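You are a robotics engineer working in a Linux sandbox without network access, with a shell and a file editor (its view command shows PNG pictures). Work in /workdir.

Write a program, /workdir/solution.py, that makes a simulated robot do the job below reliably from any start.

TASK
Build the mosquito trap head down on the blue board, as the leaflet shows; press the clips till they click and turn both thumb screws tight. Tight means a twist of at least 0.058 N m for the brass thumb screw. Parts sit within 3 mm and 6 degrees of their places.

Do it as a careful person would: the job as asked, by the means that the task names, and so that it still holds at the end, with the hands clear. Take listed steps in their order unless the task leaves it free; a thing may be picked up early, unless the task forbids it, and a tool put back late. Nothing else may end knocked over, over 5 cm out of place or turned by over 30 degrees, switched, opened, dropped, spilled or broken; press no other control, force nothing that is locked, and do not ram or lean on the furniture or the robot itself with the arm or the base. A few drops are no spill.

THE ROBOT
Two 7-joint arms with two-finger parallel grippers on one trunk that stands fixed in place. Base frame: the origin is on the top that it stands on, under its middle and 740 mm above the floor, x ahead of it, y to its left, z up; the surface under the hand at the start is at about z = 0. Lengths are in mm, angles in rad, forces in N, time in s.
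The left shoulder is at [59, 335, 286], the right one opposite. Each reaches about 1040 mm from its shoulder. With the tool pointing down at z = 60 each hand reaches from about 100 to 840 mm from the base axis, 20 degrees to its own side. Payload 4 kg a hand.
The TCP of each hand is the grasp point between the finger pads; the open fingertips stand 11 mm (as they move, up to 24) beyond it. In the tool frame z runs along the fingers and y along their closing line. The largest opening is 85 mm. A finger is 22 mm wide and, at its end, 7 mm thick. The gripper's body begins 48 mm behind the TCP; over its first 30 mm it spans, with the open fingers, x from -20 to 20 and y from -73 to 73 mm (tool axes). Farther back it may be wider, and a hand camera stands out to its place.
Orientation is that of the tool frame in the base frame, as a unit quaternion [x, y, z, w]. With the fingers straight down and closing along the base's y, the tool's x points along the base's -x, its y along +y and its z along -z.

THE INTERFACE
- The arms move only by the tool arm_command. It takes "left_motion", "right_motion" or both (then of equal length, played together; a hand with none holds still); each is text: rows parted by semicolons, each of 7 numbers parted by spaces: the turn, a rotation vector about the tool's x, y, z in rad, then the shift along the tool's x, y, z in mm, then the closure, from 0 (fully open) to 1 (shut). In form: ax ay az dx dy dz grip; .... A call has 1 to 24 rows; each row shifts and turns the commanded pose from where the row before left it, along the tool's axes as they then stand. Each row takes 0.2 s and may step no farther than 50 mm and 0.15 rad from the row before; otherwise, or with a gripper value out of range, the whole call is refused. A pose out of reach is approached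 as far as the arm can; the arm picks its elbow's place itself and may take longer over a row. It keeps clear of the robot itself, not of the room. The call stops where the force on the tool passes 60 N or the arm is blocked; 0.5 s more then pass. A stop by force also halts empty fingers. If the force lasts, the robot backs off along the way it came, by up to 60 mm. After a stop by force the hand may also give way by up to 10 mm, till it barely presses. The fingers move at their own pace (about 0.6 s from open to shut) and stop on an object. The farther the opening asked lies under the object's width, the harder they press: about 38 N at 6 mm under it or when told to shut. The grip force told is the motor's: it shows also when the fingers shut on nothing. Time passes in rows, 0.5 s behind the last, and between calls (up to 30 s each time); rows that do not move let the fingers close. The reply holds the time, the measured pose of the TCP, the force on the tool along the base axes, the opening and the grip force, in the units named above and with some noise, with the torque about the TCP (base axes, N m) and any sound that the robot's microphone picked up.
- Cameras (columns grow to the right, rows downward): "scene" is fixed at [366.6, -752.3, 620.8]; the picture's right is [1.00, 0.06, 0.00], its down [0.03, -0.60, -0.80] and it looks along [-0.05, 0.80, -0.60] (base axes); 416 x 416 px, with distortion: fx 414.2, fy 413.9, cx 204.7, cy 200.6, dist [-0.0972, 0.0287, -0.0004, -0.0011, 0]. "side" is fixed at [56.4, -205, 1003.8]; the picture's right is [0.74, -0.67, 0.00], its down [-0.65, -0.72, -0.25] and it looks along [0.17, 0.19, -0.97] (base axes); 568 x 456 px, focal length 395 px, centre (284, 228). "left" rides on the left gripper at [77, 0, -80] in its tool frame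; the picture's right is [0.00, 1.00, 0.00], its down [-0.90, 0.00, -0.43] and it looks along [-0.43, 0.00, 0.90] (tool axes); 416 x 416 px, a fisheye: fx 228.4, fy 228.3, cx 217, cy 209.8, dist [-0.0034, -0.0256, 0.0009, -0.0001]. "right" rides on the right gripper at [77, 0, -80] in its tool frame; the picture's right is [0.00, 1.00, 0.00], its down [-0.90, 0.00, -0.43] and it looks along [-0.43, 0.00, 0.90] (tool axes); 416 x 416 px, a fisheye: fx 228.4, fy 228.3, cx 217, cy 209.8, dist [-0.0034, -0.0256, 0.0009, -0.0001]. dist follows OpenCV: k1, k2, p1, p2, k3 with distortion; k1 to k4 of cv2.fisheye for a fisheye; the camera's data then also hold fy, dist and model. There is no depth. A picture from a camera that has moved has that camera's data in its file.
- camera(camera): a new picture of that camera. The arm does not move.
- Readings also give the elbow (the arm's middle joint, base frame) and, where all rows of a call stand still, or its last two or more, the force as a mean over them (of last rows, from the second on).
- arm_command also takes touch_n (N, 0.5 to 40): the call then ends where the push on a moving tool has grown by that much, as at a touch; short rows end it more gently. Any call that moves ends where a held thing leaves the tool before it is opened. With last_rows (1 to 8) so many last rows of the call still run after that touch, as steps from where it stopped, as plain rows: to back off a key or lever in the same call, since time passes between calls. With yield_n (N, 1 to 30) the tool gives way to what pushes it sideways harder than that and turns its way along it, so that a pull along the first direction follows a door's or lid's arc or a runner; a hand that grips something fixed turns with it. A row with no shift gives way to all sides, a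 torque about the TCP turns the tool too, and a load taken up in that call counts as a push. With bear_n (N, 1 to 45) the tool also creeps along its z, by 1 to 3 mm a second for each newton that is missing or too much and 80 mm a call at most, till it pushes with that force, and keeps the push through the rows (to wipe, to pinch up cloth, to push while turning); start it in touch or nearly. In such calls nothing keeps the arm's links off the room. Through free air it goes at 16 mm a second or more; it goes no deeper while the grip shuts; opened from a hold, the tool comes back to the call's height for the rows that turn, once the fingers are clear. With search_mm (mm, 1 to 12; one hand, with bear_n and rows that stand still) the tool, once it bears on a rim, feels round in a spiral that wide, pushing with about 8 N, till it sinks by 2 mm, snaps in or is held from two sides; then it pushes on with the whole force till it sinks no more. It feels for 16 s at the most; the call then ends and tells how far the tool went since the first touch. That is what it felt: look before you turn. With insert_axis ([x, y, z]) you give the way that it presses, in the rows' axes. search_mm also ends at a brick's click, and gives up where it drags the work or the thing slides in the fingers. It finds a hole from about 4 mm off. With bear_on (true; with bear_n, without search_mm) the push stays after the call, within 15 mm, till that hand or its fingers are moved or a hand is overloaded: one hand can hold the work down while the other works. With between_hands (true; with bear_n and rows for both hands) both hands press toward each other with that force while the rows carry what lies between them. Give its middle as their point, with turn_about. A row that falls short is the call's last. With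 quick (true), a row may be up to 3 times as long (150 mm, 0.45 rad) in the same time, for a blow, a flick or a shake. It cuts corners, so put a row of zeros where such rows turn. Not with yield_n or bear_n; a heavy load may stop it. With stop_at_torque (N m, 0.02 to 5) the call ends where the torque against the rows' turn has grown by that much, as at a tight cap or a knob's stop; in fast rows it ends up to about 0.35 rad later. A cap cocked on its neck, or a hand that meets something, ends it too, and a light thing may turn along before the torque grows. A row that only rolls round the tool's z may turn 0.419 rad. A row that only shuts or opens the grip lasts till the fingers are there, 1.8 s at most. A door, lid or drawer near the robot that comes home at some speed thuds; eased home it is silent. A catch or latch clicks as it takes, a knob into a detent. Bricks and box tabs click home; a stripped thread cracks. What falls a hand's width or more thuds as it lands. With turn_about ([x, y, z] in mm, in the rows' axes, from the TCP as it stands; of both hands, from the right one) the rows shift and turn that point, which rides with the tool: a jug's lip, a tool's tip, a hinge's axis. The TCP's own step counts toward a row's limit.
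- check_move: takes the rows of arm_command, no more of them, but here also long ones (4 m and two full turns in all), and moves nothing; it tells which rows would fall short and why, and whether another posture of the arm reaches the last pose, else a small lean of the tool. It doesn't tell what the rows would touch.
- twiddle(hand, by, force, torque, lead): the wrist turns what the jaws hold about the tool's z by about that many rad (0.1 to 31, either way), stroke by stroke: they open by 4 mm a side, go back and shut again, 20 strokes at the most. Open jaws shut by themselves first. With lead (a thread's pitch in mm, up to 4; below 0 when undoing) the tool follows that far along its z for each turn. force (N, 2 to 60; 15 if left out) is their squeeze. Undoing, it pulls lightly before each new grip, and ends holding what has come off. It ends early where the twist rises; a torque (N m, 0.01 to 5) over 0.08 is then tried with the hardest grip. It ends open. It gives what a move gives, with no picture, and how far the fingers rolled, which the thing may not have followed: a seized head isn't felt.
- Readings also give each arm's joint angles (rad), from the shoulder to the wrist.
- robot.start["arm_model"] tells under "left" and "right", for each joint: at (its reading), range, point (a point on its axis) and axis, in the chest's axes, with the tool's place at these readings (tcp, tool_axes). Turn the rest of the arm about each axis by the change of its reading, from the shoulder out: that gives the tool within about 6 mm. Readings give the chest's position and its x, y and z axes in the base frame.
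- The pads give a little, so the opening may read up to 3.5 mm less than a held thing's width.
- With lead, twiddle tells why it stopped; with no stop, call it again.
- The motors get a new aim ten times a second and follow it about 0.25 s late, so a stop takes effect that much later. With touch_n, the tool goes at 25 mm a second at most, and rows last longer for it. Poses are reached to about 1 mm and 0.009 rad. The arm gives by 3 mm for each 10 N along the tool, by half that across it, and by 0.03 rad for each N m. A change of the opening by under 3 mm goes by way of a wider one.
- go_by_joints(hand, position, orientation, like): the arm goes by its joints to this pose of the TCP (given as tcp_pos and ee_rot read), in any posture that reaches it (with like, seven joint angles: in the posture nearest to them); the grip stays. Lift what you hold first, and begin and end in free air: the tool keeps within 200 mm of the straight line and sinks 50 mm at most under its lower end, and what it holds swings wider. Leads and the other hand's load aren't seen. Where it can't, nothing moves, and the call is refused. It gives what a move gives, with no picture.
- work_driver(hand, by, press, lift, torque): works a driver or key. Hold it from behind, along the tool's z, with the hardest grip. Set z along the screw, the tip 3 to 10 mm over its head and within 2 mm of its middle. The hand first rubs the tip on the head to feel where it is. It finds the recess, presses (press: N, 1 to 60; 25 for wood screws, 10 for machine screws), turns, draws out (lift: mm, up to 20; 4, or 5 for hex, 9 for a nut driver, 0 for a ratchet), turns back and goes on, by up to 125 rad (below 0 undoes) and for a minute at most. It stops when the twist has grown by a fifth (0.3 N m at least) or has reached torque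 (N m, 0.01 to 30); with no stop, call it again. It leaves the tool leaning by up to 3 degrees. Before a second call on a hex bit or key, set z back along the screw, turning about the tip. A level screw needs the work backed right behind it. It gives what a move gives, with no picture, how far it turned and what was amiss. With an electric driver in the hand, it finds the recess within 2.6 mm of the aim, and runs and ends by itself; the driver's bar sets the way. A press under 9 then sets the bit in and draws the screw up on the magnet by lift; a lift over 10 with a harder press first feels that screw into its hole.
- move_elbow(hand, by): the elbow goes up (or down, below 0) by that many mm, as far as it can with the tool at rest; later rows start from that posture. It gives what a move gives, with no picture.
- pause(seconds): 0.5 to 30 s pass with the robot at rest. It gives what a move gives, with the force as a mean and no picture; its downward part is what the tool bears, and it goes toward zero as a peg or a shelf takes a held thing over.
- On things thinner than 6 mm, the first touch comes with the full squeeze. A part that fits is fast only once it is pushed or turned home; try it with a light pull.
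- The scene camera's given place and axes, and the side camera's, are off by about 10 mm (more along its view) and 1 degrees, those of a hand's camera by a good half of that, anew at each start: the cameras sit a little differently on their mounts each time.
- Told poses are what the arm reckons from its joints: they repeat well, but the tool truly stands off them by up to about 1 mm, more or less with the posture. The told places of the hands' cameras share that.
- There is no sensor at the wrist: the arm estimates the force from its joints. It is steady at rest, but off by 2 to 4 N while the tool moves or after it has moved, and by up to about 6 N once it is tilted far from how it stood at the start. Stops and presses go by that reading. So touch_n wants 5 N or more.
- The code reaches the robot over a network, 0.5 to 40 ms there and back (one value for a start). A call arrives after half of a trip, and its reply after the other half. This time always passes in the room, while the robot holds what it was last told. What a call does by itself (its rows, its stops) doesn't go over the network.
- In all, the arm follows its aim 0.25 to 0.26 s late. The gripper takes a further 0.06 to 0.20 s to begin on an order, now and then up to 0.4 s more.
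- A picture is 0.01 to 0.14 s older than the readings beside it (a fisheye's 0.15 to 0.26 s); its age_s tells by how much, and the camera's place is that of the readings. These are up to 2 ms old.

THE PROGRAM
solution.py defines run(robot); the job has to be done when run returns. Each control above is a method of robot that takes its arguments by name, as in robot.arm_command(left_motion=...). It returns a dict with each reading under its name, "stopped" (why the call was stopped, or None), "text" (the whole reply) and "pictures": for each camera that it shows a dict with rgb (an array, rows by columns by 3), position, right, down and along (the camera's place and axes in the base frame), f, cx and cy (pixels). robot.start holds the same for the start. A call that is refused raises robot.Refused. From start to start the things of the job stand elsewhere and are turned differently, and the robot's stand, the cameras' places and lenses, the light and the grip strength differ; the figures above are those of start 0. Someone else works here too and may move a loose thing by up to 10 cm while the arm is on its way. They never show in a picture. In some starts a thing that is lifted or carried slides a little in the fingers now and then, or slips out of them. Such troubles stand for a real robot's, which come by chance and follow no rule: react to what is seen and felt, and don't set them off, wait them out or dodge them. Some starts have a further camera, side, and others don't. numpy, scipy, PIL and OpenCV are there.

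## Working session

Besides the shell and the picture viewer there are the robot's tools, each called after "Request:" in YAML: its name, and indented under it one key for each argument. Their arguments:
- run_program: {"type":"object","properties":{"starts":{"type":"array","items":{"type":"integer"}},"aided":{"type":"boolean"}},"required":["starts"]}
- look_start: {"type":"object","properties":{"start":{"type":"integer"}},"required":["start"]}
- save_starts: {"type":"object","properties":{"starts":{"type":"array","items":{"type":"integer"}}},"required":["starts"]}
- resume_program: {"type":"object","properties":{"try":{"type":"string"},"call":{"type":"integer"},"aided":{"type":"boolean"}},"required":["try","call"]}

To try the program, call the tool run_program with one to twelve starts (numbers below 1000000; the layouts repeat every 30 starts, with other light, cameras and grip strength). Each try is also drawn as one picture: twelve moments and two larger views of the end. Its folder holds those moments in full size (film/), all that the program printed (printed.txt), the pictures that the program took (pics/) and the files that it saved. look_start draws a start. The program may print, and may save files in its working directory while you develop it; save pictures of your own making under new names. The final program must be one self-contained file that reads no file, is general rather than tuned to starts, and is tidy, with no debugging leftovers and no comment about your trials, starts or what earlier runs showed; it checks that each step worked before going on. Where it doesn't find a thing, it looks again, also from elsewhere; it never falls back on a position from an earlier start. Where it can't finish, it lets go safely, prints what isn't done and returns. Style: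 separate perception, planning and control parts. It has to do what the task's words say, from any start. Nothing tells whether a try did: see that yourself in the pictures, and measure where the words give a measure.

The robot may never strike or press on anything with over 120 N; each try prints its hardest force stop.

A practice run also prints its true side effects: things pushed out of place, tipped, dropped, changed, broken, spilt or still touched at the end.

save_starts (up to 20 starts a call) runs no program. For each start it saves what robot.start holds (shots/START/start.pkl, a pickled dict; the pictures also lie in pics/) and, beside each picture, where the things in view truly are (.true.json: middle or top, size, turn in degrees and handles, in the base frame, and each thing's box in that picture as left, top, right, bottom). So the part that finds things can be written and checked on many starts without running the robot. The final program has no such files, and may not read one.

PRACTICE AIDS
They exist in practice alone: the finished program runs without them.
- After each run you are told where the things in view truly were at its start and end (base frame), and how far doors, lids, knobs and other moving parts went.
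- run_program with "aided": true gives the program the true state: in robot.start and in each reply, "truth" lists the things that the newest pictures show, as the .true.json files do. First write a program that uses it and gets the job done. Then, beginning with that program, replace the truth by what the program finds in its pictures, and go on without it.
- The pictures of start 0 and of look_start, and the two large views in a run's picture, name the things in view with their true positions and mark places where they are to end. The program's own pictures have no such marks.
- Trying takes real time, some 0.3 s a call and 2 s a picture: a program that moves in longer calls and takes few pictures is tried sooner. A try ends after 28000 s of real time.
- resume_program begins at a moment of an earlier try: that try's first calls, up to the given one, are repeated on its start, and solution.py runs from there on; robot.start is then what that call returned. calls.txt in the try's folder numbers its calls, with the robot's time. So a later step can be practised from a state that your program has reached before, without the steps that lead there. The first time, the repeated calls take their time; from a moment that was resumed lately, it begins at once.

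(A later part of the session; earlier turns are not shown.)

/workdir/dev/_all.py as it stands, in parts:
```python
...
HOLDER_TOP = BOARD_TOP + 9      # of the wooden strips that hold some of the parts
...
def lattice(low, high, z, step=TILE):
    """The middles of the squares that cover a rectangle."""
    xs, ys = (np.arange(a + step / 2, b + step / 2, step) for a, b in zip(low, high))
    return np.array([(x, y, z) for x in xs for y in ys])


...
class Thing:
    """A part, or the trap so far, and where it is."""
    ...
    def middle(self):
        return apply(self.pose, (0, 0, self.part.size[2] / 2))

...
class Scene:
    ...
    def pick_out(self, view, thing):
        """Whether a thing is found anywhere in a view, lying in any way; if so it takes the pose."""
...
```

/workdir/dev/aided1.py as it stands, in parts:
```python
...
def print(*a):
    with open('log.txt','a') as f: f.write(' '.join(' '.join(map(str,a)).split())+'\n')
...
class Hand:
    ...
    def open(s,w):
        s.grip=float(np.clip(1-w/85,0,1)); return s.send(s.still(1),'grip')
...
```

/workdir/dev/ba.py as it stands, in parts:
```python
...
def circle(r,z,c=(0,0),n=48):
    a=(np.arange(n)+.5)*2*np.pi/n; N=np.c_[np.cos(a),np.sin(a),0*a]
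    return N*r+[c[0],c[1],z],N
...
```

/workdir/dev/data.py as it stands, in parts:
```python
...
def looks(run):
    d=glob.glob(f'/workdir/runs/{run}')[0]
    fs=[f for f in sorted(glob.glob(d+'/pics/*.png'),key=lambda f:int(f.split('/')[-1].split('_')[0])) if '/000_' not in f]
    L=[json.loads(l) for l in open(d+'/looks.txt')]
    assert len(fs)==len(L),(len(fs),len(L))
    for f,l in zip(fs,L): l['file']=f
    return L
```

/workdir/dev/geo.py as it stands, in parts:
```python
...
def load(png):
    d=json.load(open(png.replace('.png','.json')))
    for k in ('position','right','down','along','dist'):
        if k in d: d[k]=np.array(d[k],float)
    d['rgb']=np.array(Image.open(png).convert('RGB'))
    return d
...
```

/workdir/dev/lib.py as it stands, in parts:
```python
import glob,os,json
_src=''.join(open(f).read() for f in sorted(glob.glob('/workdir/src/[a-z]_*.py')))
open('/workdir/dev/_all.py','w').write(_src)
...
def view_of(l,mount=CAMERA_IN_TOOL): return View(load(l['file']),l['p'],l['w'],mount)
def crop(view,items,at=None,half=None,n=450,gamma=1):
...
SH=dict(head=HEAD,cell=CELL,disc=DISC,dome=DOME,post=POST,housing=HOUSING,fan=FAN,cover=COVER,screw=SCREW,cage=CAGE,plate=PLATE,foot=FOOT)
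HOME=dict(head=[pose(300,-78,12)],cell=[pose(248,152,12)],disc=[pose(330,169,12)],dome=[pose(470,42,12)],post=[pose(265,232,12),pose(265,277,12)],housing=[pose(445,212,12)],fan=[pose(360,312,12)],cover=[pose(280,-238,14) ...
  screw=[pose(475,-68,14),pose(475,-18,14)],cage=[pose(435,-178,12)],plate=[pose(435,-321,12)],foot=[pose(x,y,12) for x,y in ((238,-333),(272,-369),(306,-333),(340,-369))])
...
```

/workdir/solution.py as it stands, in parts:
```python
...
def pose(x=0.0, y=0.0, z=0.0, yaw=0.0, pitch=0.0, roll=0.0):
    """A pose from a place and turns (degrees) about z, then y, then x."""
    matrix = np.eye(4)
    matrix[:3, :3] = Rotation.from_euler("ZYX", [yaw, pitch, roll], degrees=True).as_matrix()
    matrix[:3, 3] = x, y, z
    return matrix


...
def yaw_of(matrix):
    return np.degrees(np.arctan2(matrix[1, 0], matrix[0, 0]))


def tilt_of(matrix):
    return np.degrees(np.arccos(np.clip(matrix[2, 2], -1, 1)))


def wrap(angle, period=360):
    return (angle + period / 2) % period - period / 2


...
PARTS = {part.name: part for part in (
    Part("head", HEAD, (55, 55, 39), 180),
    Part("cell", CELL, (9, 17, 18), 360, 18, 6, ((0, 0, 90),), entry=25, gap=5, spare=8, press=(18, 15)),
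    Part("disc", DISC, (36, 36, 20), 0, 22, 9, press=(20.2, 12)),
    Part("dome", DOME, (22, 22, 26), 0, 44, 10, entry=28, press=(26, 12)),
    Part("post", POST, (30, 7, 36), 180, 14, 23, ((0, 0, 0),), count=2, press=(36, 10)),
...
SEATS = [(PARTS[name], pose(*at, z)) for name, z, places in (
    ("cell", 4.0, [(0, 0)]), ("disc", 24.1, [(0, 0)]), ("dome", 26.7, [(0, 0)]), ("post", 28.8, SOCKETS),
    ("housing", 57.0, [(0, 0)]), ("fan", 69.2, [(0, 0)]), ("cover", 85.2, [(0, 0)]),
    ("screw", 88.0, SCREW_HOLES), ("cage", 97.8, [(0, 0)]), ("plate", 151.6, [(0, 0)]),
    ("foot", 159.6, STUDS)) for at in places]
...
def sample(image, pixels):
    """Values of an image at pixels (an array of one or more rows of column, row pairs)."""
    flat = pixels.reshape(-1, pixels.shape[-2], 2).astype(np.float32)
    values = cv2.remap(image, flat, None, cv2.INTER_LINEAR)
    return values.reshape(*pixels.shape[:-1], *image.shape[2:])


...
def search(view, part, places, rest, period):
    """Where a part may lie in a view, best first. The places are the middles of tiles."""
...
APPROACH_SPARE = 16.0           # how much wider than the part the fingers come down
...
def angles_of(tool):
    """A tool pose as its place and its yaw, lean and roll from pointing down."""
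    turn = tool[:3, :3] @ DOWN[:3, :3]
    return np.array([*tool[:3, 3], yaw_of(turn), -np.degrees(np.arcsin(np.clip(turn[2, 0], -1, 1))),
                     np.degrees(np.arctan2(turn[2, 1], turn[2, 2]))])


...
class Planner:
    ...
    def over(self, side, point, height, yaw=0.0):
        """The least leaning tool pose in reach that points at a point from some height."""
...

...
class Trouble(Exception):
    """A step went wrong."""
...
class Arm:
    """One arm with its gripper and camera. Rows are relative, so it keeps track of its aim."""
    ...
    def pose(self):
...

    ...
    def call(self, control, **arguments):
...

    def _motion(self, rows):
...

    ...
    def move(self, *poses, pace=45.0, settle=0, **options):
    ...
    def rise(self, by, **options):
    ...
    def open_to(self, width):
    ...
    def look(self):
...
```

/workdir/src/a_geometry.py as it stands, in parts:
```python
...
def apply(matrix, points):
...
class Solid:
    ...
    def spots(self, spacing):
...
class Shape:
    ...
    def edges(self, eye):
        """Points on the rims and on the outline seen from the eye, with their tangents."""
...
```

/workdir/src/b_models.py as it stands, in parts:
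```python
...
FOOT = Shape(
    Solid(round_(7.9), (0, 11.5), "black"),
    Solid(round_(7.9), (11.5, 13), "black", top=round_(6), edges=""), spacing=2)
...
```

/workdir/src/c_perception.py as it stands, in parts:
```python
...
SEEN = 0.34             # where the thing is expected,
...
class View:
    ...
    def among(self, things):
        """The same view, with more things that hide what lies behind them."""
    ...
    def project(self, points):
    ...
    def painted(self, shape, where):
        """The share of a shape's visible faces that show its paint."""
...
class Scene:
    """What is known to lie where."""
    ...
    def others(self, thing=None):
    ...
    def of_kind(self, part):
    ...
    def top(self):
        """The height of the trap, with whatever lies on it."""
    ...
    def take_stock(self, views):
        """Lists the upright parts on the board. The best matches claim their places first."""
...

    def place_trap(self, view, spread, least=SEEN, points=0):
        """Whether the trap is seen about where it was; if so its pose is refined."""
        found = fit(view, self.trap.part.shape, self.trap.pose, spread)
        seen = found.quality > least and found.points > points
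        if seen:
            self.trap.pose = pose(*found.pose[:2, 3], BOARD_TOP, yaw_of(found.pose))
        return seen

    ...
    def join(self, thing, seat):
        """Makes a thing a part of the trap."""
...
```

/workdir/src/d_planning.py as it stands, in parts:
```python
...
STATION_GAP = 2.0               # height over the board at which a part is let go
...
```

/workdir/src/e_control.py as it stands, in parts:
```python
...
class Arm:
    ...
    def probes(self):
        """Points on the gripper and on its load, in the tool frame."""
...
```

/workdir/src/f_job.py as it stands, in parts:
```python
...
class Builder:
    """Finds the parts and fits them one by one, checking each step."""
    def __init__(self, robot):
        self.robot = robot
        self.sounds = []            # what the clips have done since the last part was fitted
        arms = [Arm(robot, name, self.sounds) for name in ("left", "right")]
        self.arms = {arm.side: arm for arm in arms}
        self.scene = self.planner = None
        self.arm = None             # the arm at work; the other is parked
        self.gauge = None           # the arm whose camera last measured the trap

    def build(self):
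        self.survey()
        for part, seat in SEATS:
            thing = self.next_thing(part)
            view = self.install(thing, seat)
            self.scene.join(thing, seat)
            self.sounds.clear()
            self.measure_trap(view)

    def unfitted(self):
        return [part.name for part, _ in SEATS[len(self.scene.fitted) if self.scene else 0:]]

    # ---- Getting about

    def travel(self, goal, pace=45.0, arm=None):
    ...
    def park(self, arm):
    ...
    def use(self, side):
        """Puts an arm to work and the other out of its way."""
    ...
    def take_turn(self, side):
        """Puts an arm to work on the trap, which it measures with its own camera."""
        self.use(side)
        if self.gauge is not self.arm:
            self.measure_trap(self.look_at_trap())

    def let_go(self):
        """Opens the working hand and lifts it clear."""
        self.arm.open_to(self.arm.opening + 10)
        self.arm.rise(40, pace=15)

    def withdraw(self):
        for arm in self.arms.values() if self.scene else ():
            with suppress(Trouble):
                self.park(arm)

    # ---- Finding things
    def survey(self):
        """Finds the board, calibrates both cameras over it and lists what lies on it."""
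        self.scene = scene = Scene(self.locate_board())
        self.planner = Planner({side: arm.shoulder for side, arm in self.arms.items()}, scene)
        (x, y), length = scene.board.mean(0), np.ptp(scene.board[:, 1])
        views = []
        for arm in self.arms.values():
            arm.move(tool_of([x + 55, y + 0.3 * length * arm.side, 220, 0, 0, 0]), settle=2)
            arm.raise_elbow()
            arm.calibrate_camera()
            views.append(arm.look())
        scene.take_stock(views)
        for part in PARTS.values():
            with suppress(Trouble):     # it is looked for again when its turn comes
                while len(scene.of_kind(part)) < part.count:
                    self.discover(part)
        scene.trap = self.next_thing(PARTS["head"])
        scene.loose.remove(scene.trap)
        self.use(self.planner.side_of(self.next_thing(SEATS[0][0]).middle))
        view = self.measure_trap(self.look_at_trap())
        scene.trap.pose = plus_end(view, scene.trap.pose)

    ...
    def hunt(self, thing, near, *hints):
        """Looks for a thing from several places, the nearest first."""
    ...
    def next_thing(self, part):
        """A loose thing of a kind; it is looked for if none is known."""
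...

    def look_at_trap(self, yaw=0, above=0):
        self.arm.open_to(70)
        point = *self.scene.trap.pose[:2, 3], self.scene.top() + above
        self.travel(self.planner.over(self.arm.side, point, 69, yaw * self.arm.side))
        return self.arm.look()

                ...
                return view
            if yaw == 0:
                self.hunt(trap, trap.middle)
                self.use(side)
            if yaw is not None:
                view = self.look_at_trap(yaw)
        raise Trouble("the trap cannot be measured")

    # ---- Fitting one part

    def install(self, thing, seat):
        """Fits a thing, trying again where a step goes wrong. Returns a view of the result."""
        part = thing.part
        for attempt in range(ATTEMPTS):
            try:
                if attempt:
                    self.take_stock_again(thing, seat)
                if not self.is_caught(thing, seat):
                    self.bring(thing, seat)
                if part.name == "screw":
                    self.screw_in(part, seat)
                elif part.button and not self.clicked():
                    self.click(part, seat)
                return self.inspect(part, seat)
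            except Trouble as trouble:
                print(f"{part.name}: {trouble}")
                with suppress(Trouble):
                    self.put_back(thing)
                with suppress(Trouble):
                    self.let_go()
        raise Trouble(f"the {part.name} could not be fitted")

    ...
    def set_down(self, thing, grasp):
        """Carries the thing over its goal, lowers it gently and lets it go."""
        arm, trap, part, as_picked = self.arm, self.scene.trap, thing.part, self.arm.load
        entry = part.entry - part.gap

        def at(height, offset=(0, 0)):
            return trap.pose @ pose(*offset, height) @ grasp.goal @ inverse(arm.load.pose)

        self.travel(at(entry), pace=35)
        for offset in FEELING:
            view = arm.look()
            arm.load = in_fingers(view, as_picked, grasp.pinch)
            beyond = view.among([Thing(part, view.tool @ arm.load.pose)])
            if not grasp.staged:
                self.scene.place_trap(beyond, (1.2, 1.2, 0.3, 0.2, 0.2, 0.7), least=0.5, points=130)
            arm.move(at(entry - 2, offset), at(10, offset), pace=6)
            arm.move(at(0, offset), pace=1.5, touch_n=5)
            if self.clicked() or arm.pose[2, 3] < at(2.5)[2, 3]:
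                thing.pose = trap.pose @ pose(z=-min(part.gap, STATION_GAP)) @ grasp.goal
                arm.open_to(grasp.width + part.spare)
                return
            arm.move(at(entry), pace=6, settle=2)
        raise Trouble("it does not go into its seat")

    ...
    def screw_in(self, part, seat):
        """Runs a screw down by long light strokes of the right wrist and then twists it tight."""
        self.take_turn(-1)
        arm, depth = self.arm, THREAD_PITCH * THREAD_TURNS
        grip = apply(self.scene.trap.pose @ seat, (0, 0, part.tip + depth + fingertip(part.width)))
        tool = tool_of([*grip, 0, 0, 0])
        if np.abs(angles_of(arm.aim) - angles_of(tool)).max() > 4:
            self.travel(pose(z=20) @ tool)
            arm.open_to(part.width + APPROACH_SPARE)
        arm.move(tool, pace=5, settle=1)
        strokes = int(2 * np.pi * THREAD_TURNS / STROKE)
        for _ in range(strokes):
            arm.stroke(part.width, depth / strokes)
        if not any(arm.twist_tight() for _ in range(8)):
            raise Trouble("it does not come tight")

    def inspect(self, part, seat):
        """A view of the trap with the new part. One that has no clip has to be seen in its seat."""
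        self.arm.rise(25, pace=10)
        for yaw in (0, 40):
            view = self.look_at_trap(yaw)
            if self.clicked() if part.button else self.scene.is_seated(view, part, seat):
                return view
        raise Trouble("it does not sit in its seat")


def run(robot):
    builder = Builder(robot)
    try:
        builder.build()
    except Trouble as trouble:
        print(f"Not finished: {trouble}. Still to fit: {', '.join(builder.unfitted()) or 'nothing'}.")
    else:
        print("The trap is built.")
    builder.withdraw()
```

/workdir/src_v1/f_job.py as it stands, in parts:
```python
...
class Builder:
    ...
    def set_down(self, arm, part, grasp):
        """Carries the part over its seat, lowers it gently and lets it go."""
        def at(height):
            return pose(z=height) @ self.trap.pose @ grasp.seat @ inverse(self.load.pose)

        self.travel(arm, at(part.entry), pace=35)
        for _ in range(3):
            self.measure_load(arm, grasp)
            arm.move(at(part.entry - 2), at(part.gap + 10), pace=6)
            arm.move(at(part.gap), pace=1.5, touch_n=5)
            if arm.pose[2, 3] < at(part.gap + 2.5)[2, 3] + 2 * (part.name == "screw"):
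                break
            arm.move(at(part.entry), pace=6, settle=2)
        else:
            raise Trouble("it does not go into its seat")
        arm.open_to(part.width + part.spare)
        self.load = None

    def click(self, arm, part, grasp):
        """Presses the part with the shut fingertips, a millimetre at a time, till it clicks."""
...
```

```bash
cd /workdir && cat > dev/sub.py <<'EOF'
def sub(path, old, new):
    path='/workdir/src/'+{'a':'a_geometry','b':'b_models','c':'c_perception','d':'d_planning','e':'e_control','f':'f_job'}[path]+'.py'
    s=open(path).read(); assert s.count(old)==1,(path,old,s.count(old)); open(path,'w').write(s.replace(old,new))
EOF
cd dev && python - <<'EOF'
from sub import sub
sub('f','''        self.gauge = None           # the arm whose camera last measured the trap

    def build(self):
        self.survey()
        for part, seat in SEATS:
            thing = self.next_thing(part)
            view = self.install(thing, seat)
            self.scene.join(thing, seat)
            self.sounds.clear()
            self.measure_trap(view)

    def unfitted(self):
        return [part.name for part, _ in SEATS[len(self.scene.fitted) if self.scene else 0:]]
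''','''        self.gauge = None           # the arm whose camera last measured the trap
        self.to_fit = [part.name for part, _ in SEATS]

    def build(self):
        self.survey()
        for part, seat in SEATS:
            thing = self.next_thing(part)
            view = self.install(thing, seat)
            if self.sounds.count("snap") - self.sounds.count("pop") < bool(part.button):
                raise Trouble(f"a clip has sprung open under the {part.name}")
            self.sounds.clear()
            self.to_fit.pop(0)
            self.scene.join(thing, seat)
            self.gauge = self.arm if self.scene.place_trap(view) else None
''')
sub('f','''            self.measure_trap(self.look_at_trap())

    def let_go(self):
        """Opens the working hand and lifts it clear."""
        self.arm.open_to(self.arm.opening + 10)
        self.arm.rise(40, pace=15)

    def withdraw(self):
        for arm in self.arms.values() if self.scene else ():
            with suppress(Trouble):
                self.park(arm)
''','''            self.measure_trap()

    def let_go(self, opening):
        """Opens the working hand and lifts it clear."""
        self.arm.open_to(opening)
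        self.arm.rise(36, pace=12)

    def withdraw(self):
        if self.planner:
            for arm in self.arms.values():
                with suppress(Trouble):
                    self.park(arm)
''')
sub('f','''        view = self.measure_trap(self.look_at_trap())
''','''        view = self.measure_trap()
''')
s=open('/workdir/src/f_job.py').read()
a=s.index('    def look_at_trap('); b=s.index('    # ---- Fitting one part')
s=s[:a]+'''    def look_at_trap(self, yaw=0):
        point = *self.scene.trap.pose[:2, 3], self.scene.top()
        self.travel(self.planner.over(self.arm.side, point, 69, yaw * self.arm.side))
        self.arm.open_to(70)
        return self.arm.look()

    def measure_trap(self):
        """Measures the trap from close by, if need be after a search. Returns the view used."""
        view, side = self.look_at_trap(), self.arm.side
        if not self.scene.place_trap(view):
            self.hunt(self.scene.trap, self.scene.trap.middle)
            self.use(side)
            view = self.look_at_trap(30)
            if not self.scene.place_trap(view):
                raise Trouble("the trap cannot be measured")
        self.gauge = self.arm
        return view

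'''+s[b:]
open('/workdir/src/f_job.py','w').write(s)
sub('f','''                    self.let_go()
''','''                    self.let_go(self.arm.opening + 10)
''')
sub('f','''                thing.pose = trap.pose @ pose(z=-min(part.gap, STATION_GAP)) @ grasp.goal
                arm.open_to(grasp.width + part.spare)
''','''                thing.pose = trap.pose @ pose(z=-STATION_GAP) @ grasp.goal
                self.let_go(grasp.width + part.spare)
''')
sub('f','''        if np.abs(angles_of(arm.aim) - angles_of(tool)).max() > 4:
            self.travel(pose(z=20) @ tool)
            arm.open_to(part.width + APPROACH_SPARE)
        arm.move(tool, pace=5, settle=1)
''','''        arm.open_to(part.width + part.spare)
        self.travel(pose(z=20) @ tool)
        arm.move(tool, pace=5, settle=1)
''')
sub('f','''            raise Trouble("it does not come tight")
''','''            raise Trouble("it does not come tight")
        arm.rise(25, pace=10)
''')
sub('f','''        self.arm.rise(25, pace=10)
        for yaw in (0, 40):''','''        for yaw in (0, 30):''')
sub('f','''{', '.join(builder.unfitted()) or 'nothing'}''','''{', '.join(builder.to_fit)}''')
sub('c','def place_trap(self, view, spread, least=SEEN, points=0):','def place_trap(self, view, spread=(2.5, 2.5, 0.7, 0.3, 0.3, 2), least=SEEN, points=0):')
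EOF
cat > wrap.py <<'EOF'


# ---- development logging
import json as _json, time as _time, traceback as _tb, sys as _sys, pickle as _pk, random as _rnd
def _log(*a):
    with open('log.txt', 'a') as f: f.write(' '.join(' '.join(map(str, a)).split()) + '\n')
def _p(T): return '(%.1f %.1f %.1f y%.1f t%.1f)' % (*T[:3, 3], yaw_of(T), tilt_of(T))
def _names():
    f, out = _sys._getframe(2), []
    while f:
        if isinstance(f.f_locals.get('self'), Builder) and f.f_code.co_name != 'outer': out.append(f.f_code.co_name)
        f = f.f_back
    return out
_call = Arm.call
_count = [0]; _B = []
def _logged(self, control, **kw):
    try: r = _call(self, control, **kw)
    except Trouble as t: _log('!! REFUSED', control, t); raise
    who = (_names() or [''])[0]; _count[0] += 1
    known = ('clock', 'left_', 'right_', 'chest', 'left joints', 'right joints')
    extra = [l[:22] if 'as much as was asked' in l else l for l in r['text'].split('\n') if l and not l.startswith(known) and control != 'camera' and 'every row' not in l]
    if control == 'camera':
        T = r.get('truth'); T = T['things'] if isinstance(T, dict) else T
        sc = _B[0].scene
        known = dict(loose=[(t.part.name, t.pose) for t in sc.loose], trap=sc.trap and sc.trap.pose, n=len(sc.fitted), board=sc.board)
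        with open('looks.txt', 'a') as f: f.write(_json.dumps(dict(tag=who, call=_count[0], cam=self.name, p=self.pose[:3, 3].tolist(), w=float(self.opening), mount=self.mount.tolist(), truth=T, known=known), default=lambda a: np.asarray(a).tolist()) + '\n')
        _log('#%d' % _count[0], 'LOOK', who)
    elif control != 'check_move' or extra:
        a = angles_of(self.pose)
        _log('#%d %.1f' % (_count[0], self.reading['clock']), self.name[0], who, control if control != 'arm_command' else '', '(%.1f %.1f %.1f | %.0f %.0f %.0f)' % tuple(a), 'e', np.round((self.pose - self.aim)[:3, 3], 1), 'F', np.round(self.reading[self.name + '_contact_force'], 1), 'w', self.opening, 'el', int(self.reading[self.name + '_elbow'][1]), extra or '')
    return r
Arm.call = _logged
def _logfit(inner):
    def logged(view, shape, where, *a, **k):
        f = inner(view, shape, where, *a, **k); who = _sys._getframe(1).f_code.co_name
        if who in ('pick', 'check', 'in_fingers', 'place_trap', 'is_seated'):
            n = next((p.name for p in PARTS.values() if p.shape is shape), 'trap')
            if who == 'place_trap' and 'set_down' in _names(): who = 'beyond'
            _log('  FIT', who, n, _p(f.pose), 'd', np.round((f.pose - where)[:3, 3], 1), 's%.2f p%.2f n%d q%.2f' % (f.support, f.paint, f.points, f.quality))
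        _last.append(f)
        return f
    return logged
_last = []
fit = _logfit(fit); track = _logfit(track)
def _note(cls, name, after=None):
    inner = getattr(cls, name)
    def outer(self, *a, **k):
        if not _B: _B.append(self)
        t0 = _time.process_time(); _last.clear()
        if not after: _log('==', name, a[0].part.name, 'cpu %.0f' % t0)
        try: r = inner(self, *a, **k)
        except Trouble as t:
            if not getattr(t, 'told', 0): _log('!!', name, t); t.told = 1
            raise
        if after and after(self, r, *a): _log('--', name, after(self, r, *a), '%.1fs' % (_time.process_time() - t0))
        return r
    setattr(cls, name, outer)
_note(Builder, 'install')
_note(Builder, 'survey', lambda s, r: [np.round(s.scene.board).tolist(), len(s.scene.holders)] + [t.part.name + _p(t.pose) for t in s.scene.others()])
_note(Scene, 'pick_out', lambda s, r, v, t, *h: '%s %s q%.2f' % (t.part.name, r and _p(t.pose), max(f.quality for f in _last)))
_note(Builder, 'choose', lambda s, r, t, seat: 'side %d w%.0f %s pick %s place %s' % (r.side, r.width, 'STAGED' * r.staged, np.round(angles_of(t.pose @ r.tool)), np.round(angles_of(s.scene.trap.pose @ r.goal @ r.tool))))
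for _n in ('hunt', 'approach', 'pick', 'set_down', 'put_back', 'click', 'screw_in', 'inspect', 'let_go'): _note(Builder, _n, lambda *a: None)

# ---- injected drops
_travel = Builder.travel; _drops = {}
def _dropping(self, goal, pace=45.0, arm=None):
    a = self.arm
    if a and a.load and _names()[0] == 'set_down' and len(self.scene.fitted) in _drops:
        share = _drops.pop(len(self.scene.fitted))
        route = self.planner.route(a.aim, goal, a.probes(), self.scene.others())
        k = max(1, round(share * len(route))); a.move(*route[:k], pace=pace)
        _log('!! INJECT drop', a.load.part.name, share, _p(a.pose @ a.load.pose))
        w = 1 - (a.opening + 8) / 85
        a.call('arm_command', **a._motion([[0] * 6 + [w]] * 2 + [[0] * 6 + [a.closure]] * 3)); a.move(a.aim, settle=1)
    return _travel(self, goal, pace, arm)
Builder.travel = _dropping
_run = run
def run(robot):
    rng = _rnd.Random(int(robot.start['pictures']['left']['rgb'].astype(int).sum()))
    for k in rng.sample(INJECT[1], INJECT[0]): _drops[k] = rng.choice(INJECT[2])
    _log('drops', _drops)
    try: _run(robot)
    except Exception: _log(_tb.format_exc()); raise
EOF
cat > build.py <<'EOF'
import glob,sys
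s=''.join(open(f).read() for f in sorted(glob.glob('/workdir/src/[a-z]_*.py')))
if 'final' not in sys.argv: s+=open('/workdir/dev/wrap.py').read()+'INJECT = %s\n'%(sys.argv[1] if len(sys.argv)>1 else '0, [], []')
open('/workdir/solution.py','w').write(s); compile(s,'s','exec'); print(len(s.splitlines()),'lines')
EOF
cat > sm.py <<'EOF'
import sys,glob,re
run=sys.argv[1]; most=int(sys.argv[2]) if len(sys.argv)>2 else 16
for d in sorted(glob.glob(f'/workdir/runs/{int(run):03d}_start*'),key=lambda s:int(s.split('start')[1])):
    if len(sys.argv)>3 and d.split('start')[1] not in sys.argv[3:]: continue
    print('=====',d.split('/')[-1]); cur=''; n=0; tries=0
    for l in open(d+'/log.txt'):
        l=l.rstrip()
        if l.startswith('== install'): cur=l.split()[2]; continue
        show=False
        if l.startswith('!!') or l.startswith('-- pick_out') or 'STAGED' in l: show=True
        if l.startswith('-- choose'):
            tries=0
            a=[float(x) for x in re.findall(r'-?\d+\.',l.split('pick')[1])]
            if max(abs(a[4]),abs(a[10]))>29: show=True
        if 'LOOK set_down' in l:
            tries+=1; show=tries>1
        if re.search(r'pop|crack|blocked|out of reach.*row',l) and 'move_elbow' not in l: show=True
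        m=re.match(r'FIT (\w+) (\w+) \((\S+) (\S+) (\S+) y(\S+) t(\S+)\) d \[(.*)\] s(\S+) p(\S+) n(\S+) q(\S+)',l)
        if m:
            dd=[float(x) for x in m[8].split()]
            if m[2]not in('trap','head') and (max(map(abs,dd))>(5 if m[1]=='check' else 2.6) or float(m[7])>3.5 or float(m[12])<0.36): show=True
            if m[2] in('trap','head') and m[1]!='beyond' and (max(map(abs,dd))>4.5 or float(m[12])<0.45): show=True
        if 'Traceback' in l: print(l[-700:])
        if show:
            n+=1
            if n<=most: print(' ',cur,'|',re.sub(r' e \[.*?\]| el -?\d+| s0.\d\d p\S+','',l)[:170])
    if n>most: print('  ...',n)
EOF
python build.py; python -m pyflakes ../solution.py 2>/dev/null | head; grep -h -E " (pick|set_down) " ../runs/026_start3/log.txt | grep -o " w [0-9.]*" | uniq | xargs; cat data.py
```

```text
1701 lines
w 34.4 w 17.6 w 26.4 w 38.4 w 22.0 w 36.4 w 60.0 w 44.0 w 58.0 w 30.4 w 14.0 w 28.1 w 30.4 w 14.0 w 28.1 w 18.8 w 2.4 w 16.8 w 66.4 w 50.0 w 58.0 w 46.4 w 30.0 w 29.6 w 44.4 w 30.4 w 14.0 w 27.6 w 30.0 w 14.0 w 27.6 w 18.8 w 2.4 w 16.8 w 51.6 w 36.0 w 35.6 w 50.4 w 32.0 w 15.9 w 29.6 w 32.0 w 15.9 w 29.6 w 32.0 w 15.9 w 30.0 w 32.5 w 15.9 w 30.0
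"pictures of aided runs with their tags and truth"
import glob,json,numpy as np
from geo import load
def looks(run):
    d=glob.glob(f'/workdir/runs/{run}')[0]
    fs=[f for f in sorted(glob.glob(d+'/pics/*.png'),key=lambda f:int(f.split('/')[-1].split('_')[0])) if '/000_' not in f]
    L=[json.loads(l) for l in open(d+'/looks.txt')]
    assert len(fs)==len(L),(len(fs),len(L))
    for f,l in zip(fs,L): l['file']=f
    return L
```

```bash
cd /workdir/dev && nproc && cat > s2.py <<'EOF'
from lib import *
import sys,time
from multiprocessing import Pool
def one(run):
    L=looks(run); V=[view_of(l,np.array(l['mount'])) for l in L if l['tag']=='survey']
    sc=Scene(np.array([[195,-390],[503,390.]])); t=time.process_time(); sc.take_stock(V); t=time.process_time()-t
    out=[]
    for n,Ts in HOME.items():
        for T in Ts:
            d=[np.linalg.norm((x.pose-T)[:3,3]) for x in sc.of_kind(PARTS[n])]
            if not d or min(d)>5: out.append((n,np.round(min(d+[999]),1)))
    tilts=[(x.part.name,round(tilt_of(x.pose))) for x in sc.loose if tilt_of(x.pose)>1]
    return run,len(sc.loose),out,tilts,round(t,1),sc.holders
if __name__=='__main__':
    R=Pool(4).map(one,['026_start%d'%s for s in range(2,14)])
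    ims=[]
    for r in R:
        print(r[:5],len(r[5]))
    for r in R[:4]:
        im=np.full((330,800,3),90,np.uint8)
        px=lambda p:(int(400-p[1]),int(515-p[0]))
        cv2.rectangle(im,px((195,-390)),px((503,390)),(60,90,160),-1)
        for n,Ts in HOME.items():
            for T in Ts: cv2.fillConvexPoly(im,cv2.convexHull(np.array([px(p) for p in apply(T,SH[n].hull)])),(200,200,200))
        for p in r[5]: cv2.circle(im,px(p),1,(255,160,0),-1)
        ims.append(im)
    show(ims,2)
EOF
OMP_NUM_THREADS=1 python s2.py
```

```text
2
('026_start2', 17, [('screw', np.float64(5.1))], [], 27.8) 346
('026_start3', 17, [], [], 29.7) 296
('026_start4', 17, [], [], 26.6) 327
('026_start5', 17, [], [], 27.4) 277
('026_start6', 17, [], [], 27.6) 280
('026_start7', 17, [], [], 28.1) 271
('026_start8', 17, [], [], 28.2) 311
('026_start9', 17, [], [], 27.6) 294
('026_start10', 17, [], [], 29.9) 258
('026_start11', 17, [], [], 29.7) 317
('026_start12', 17, [], [], 27.7) 287
('026_start13', 17, [], [], 28.3) 344
```

View /workdir/v.png

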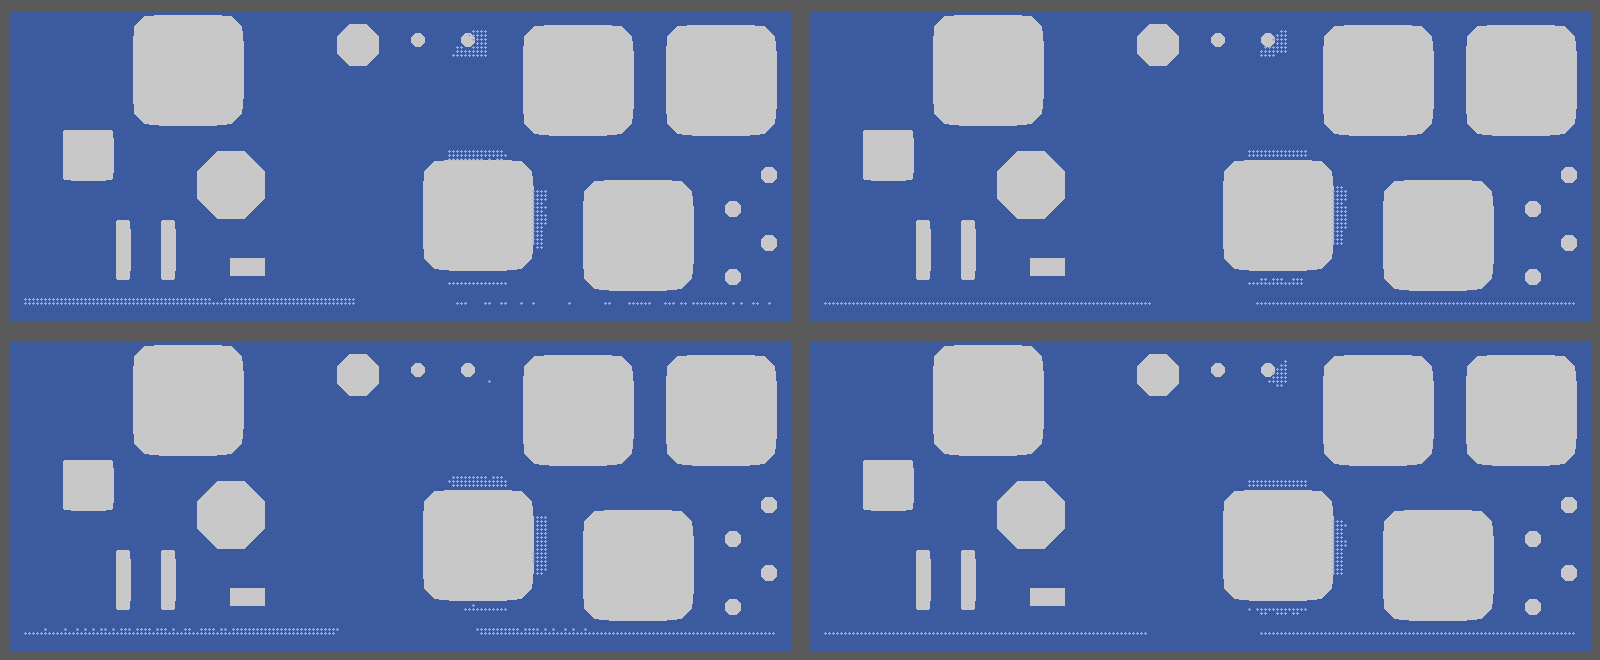

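```bash
cd /workdir/dev && python - <<'EOF'
from sub import sub
sub('c','lattice(self.board[0] + 15, self.board[1] - 15, HOLDER_TOP, 4)','lattice(self.board[0] + 25, self.board[1] - 25, HOLDER_TOP, 4)')
EOF
cat > s3.py <<'EOF'
from lib import *
import _all,sys,time,random
from multiprocessing import Pool
last=[]
_t=_all.track
def tr(*a,**k):
    f=_t(*a,**k); last.append(f); return f
_all.track=tr
def scene_at(n):
    sc=Scene(np.array([[195,-390],[503,390.]])); sc.trap=Thing(PARTS['head'],HOME['head'][0].copy())
    sc.loose=[Thing(PARTS[k],T) for k,Ts in HOME.items() if k!='head' for T in Ts]
    for part,seat in SEATS[:n]:
        sc.join(min(sc.of_kind(part),key=lambda t:t.middle[0]+t.middle[1]/10),seat)
    return sc
def one(a):
    run,n=a; L=looks(run); C=[l for l in L if l['tag']=='confirm']; l=C[n-1]
    v=view_of(l,np.array(l['mount'])); sc=scene_at(n); sc.place_trap(v); part,seat=SEATS[n]; out=[]
    for p in {part,PARTS['foot'],PARTS['screw'],PARTS['post'],PARTS['cell']}:
        g=Thing(p,pose(350,60,12)); last.clear(); t=time.process_time()
        r=sc.pick_out(v,g,*([sc.trap.pose@seat] if p is part else [])); b=max(last,key=lambda f:f.quality)
        if b.quality>.3: out.append('%s%s q%.2f %s t%.0f %.0fs'%(p.name,'!!'*r,b.quality,np.round(b.pose[:3,3]).astype(int),tilt_of(b.pose),time.process_time()-t))
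    return run[4:],n,part.name,out
if __name__=='__main__':
    J=[('026_start%d'%s,n) for s in map(int,sys.argv[1:]) for n in range(1,16)]
    for r in Pool(2).imap(one,J):
        if r[3]: print(*r,flush=True)
EOF
time OMP_NUM_THREADS=1 timeout 570 python s3.py 7
```

```text
multiprocessing.pool.RemoteTraceback: 
"""
Traceback (most recent call last):
  File "/workdir/dev/s3.py", line 16, in one
    run,n=a; L=looks(run); C=[l for l in L if l['tag']=='confirm']; l=C[n-1]
                                                                      ~^^^^^
IndexError: list index out of range
"""

The above exception was the direct cause of the following exception:

Traceback (most recent call last):
  File "/workdir/dev/s3.py", line 25, in <module>
    for r in Pool(2).imap(one,J):
             ~~~~~~~~~~~~^^^^^^^
IndexError: list index out of range

real	0m0.461s
user	0m0.432s
sys	0m0.039s
```

```bash
cd /workdir/dev && grep LOOK ../runs/026_start7/log.txt | awk '{print $3}' | xargs | sed 's/approach pick measure_load/APM/g' 
```

```text
calibrate calibrate calibrate survey calibrate calibrate calibrate survey look_at_trap APM look_at_trap APM look_at_trap APM look_at_trap APM look_at_trap APM look_at_trap APM look_at_trap APM look_at_trap look_at_trap APM look_at_trap APM look_at_trap APM look_at_trap APM look_at_trap APM look_at_trap APM look_at_trap APM look_at_trap approach pick approach APM look_at_trap APM look_at_trap
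```

```bash
cd /workdir/dev && sed -i "s/C=\[l for l in L if l\['tag'\]=='confirm'\]/C=[l for k,l in enumerate(L) if l['tag']=='look_at_trap' and L[k-1]['tag']=='measure_load']/" s3.py && time OMP_NUM_THREADS=1 timeout 570 python s3.py 7
```

```text
start7 1 disc ['post!! q0.72 [ 249 -341   19] t90 4s', 'cell q0.31 [288 -76  41] t0 0s', 'screw!! q0.47 [468 -67  16] t3 1s']
start7 2 dome ['post!! q0.50 [244 -87  48] t88 5s', 'screw q0.40 [501 -39  20] t90 1s']
start7 3 post ['screw q0.40 [468 -19  16] t3 1s', 'foot q0.35 [122 154  11] t91 2s', 'post!! q0.48 [296 -27  25] t12 5s']
start7 4 post ['screw q0.35 [461 -23  14] t0 1s', 'foot!! q0.51 [ 237 -319   12] t0 1s', 'post!! q0.94 [ 310 -137   12] t0 4s']
start7 5 housing ['foot!! q0.77 [ 238 -328   17] t2 1s', 'post!! q0.91 [ 310 -137   12] t0 4s', 'housing q0.41 [530 -19   2] t0 8s', 'screw q0.37 [461 -23  14] t0 1s']
start7 6 fan ['foot!! q0.76 [ 304 -330   15] t1 2s', 'post!! q0.51 [ 249 -101   89] t90 5s', 'fan!! q0.48 [440  39  10] t13 1s', 'screw!! q0.51 [467 -19  17] t0 1s']
start7 7 cover ['foot!! q0.48 [292 -93  80] t0 2s', 'post!! q0.51 [ 286 -108   88] t96 5s', 'screw!! q0.51 [464 -19  19] t5 1s', 'cover q0.44 [302 -79  94] t2 7s']
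start7 8 screw ['foot!! q0.47 [ 243 -101   20] t90 1s', 'screw!! q0.62 [466 -67  18] t7 1s', 'post!! q0.47 [555  18   7] t90 6s']
start7 9 screw ['foot!! q0.44 [ 491 -148    3] t5 2s', 'screw!! q0.59 [464 -19  20] t8 1s', 'post!! q0.63 [514 154  12] t0 4s']
start7 10 cage ['foot q0.43 [ 271 -204   20] t90 2s', 'post!! q0.57 [515 166  12] t0 4s', 'screw!! q0.70 [340 -39 101] t4 1s']
start7 11 plate ['foot!! q0.48 [244 -79  20] t90 1s', 'post!! q0.63 [262 -20  12] t0 4s', 'plate q0.36 [525  61   0] t0 4s', 'screw!! q0.61 [339 -39 104] t1 1s']
start7 12 foot ['foot!! q0.67 [ 259 -204   20] t90 1s', 'post!! q0.45 [544 -19  19] t90 4s']
start7 13 foot ['foot!! q0.56 [ 260 -204   20] t90 1s', 'post!! q0.51 [544 -14  20] t90 4s']
start7 14 foot ['foot!! q0.61 [ 259 -205   18] t88 1s', 'post!! q0.49 [ 545 -180   18] t90 4s']
start7 15 foot ['foot!! q0.86 [ 385 -298   12] t0 1s', 'post!! q0.48 [543   6  19] t90 4s']
real	1m6.228s
user	2m7.595s
sys	0m0.294s
```

```bash
cd /workdir/dev && cat > s4.py <<'EOF'
from s3 import *
run='026_start7'; L=looks(run); C=[l for k,l in enumerate(L) if l['tag']=='look_at_trap' and L[k-1]['tag']=='measure_load']
ims=[]
for n,p in ((1,'post'),(2,'post'),(4,'post'),(5,'foot'),(6,'fan'),(6,'post'),(7,'foot'),(8,'screw'),(9,'post'),(10,'screw'),(11,'post'),(12,'foot'),(12,'post'),(15,'foot'),(11,'foot')):
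    l=C[n-1]; v=view_of(l,np.array(l['mount'])); sc=scene_at(n); sc.place_trap(v); g=Thing(PARTS[p],pose(350,60,12)); last.clear()
    sc.pick_out(v,g); b=max(last,key=lambda f:f.quality); vv=v.among(sc.others())
    print(n,p,'s%.2f p%.2f n%d'%(b.support,b.paint,b.points),'bare n',len(v.edges(g.part.shape,b.pose)[0]))
    ims.append(crop(vv,[(g.part.shape,b.pose)],half=45,n=260))
show(ims,5)
EOF
OMP_NUM_THREADS=1 python s4.py
```

```text
1 post s0.82 p0.62 n18 bare n 19
2 post s0.50 p0.80 n95 bare n 96
4 post s0.94 p1.00 n30 bare n 126
5 foot s0.77 p0.78 n19 bare n 20
6 fan s0.66 p0.80 n11 bare n 10
6 post s0.51 p1.00 n74 bare n 101
7 foot s0.48 p1.00 n20 bare n 38
8 screw s0.62 p0.91 n32 bare n 31
9 post s0.63 p0.92 n17 bare n 17
10 screw s0.72 p0.72 n41 bare n 49
11 post s0.80 p0.53 n29 bare n 109
12 foot s0.68 p0.73 n23 bare n 23
12 post s0.45 p1.00 n73 bare n 73
15 foot s0.86 p0.85 n20 bare n 21
11 foot s0.62 p0.52 n20 bare n 20
```

View /workdir/v.png

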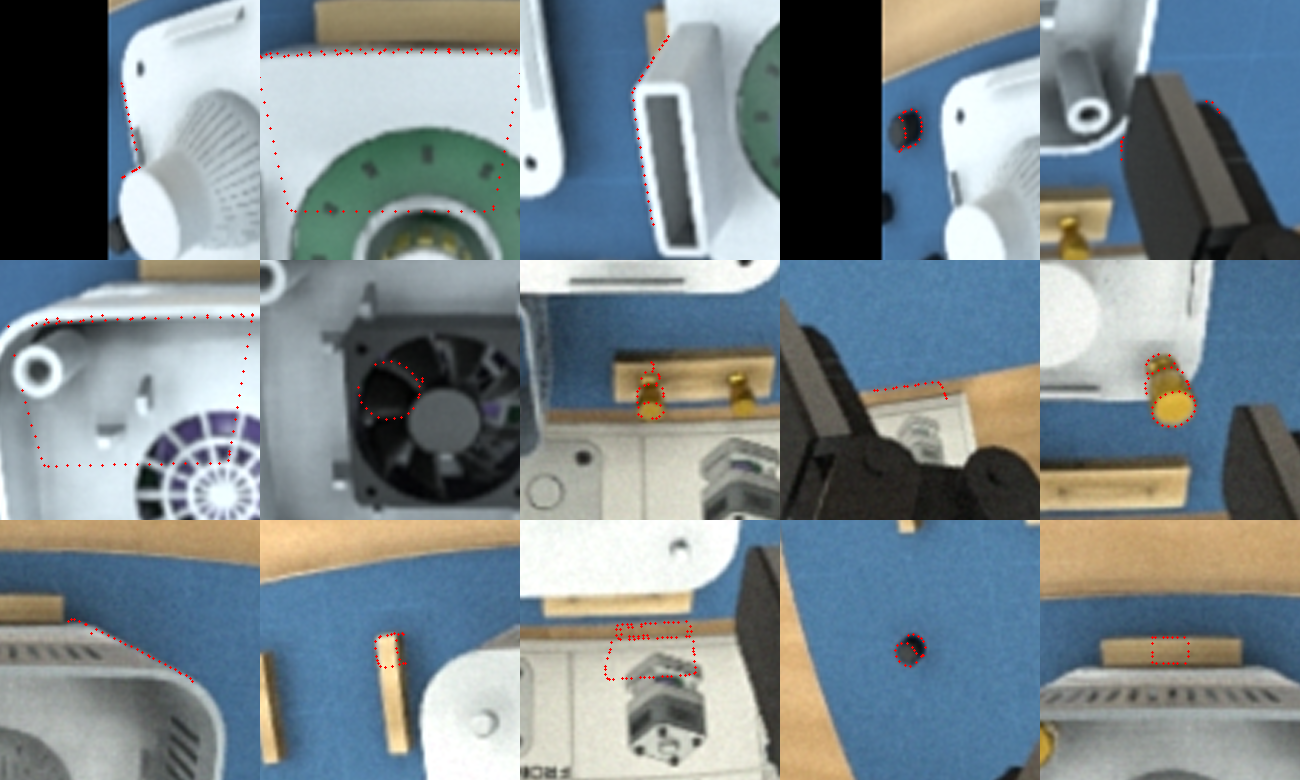

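```bash
cd /workdir/dev && cat > s5.py <<'EOF'
from s3 import *
run='026_start7'; L=looks(run); C=[l for k,l in enumerate(L) if l['tag']=='look_at_trap' and L[k-1]['tag']=='measure_load']
for n,p in ((12,'foot'),(11,'foot')):
    l=C[n-1]; v=view_of(l,np.array(l['mount'])); sc=scene_at(n); sc.place_trap(v); g=Thing(PARTS[p],pose(350,60,12)); last.clear()
    sc.pick_out(v,g); b=max(last,key=lambda f:f.quality); vv=v.among(sc.others())
    S=vv.spots(FOOT,b.pose)['black']; print(len(FOOT.spots),len(S),b.paint,vv.painted(FOOT,b.pose)); print(np.hstack([vv.project(S),sample(vv.colours,vv.project(S))])[:6])
EOF
OMP_NUM_THREADS=1 python s5.py
```

```text
72 20 0.7313336 0.7313336
[[128.83 140.33   0.59   0.53  -0.55]
 [130.42 142.77   0.6    0.52  -0.54]
 [128.66 132.83   0.46   0.45  -0.43]
 [128.08 136.17   0.6    0.53  -0.53]
 [134.07 138.3   -0.41   0.39  -0.35]
 [134.99 139.81  -0.4    0.3   -0.22]]
72 30 0.51525724 0.51525724
[[217.63 121.74  -0.26   0.55  -0.55]
 [213.73 121.79  -0.17   0.55  -0.53]
 [218.08 117.3    0.14   0.55  -0.6 ]
 [221.47 117.12   0.1    0.56  -0.59]
 [209.79 117.26   0.2    0.55  -0.59]
 [213.16 117.36   0.16   0.57  -0.59]]
```

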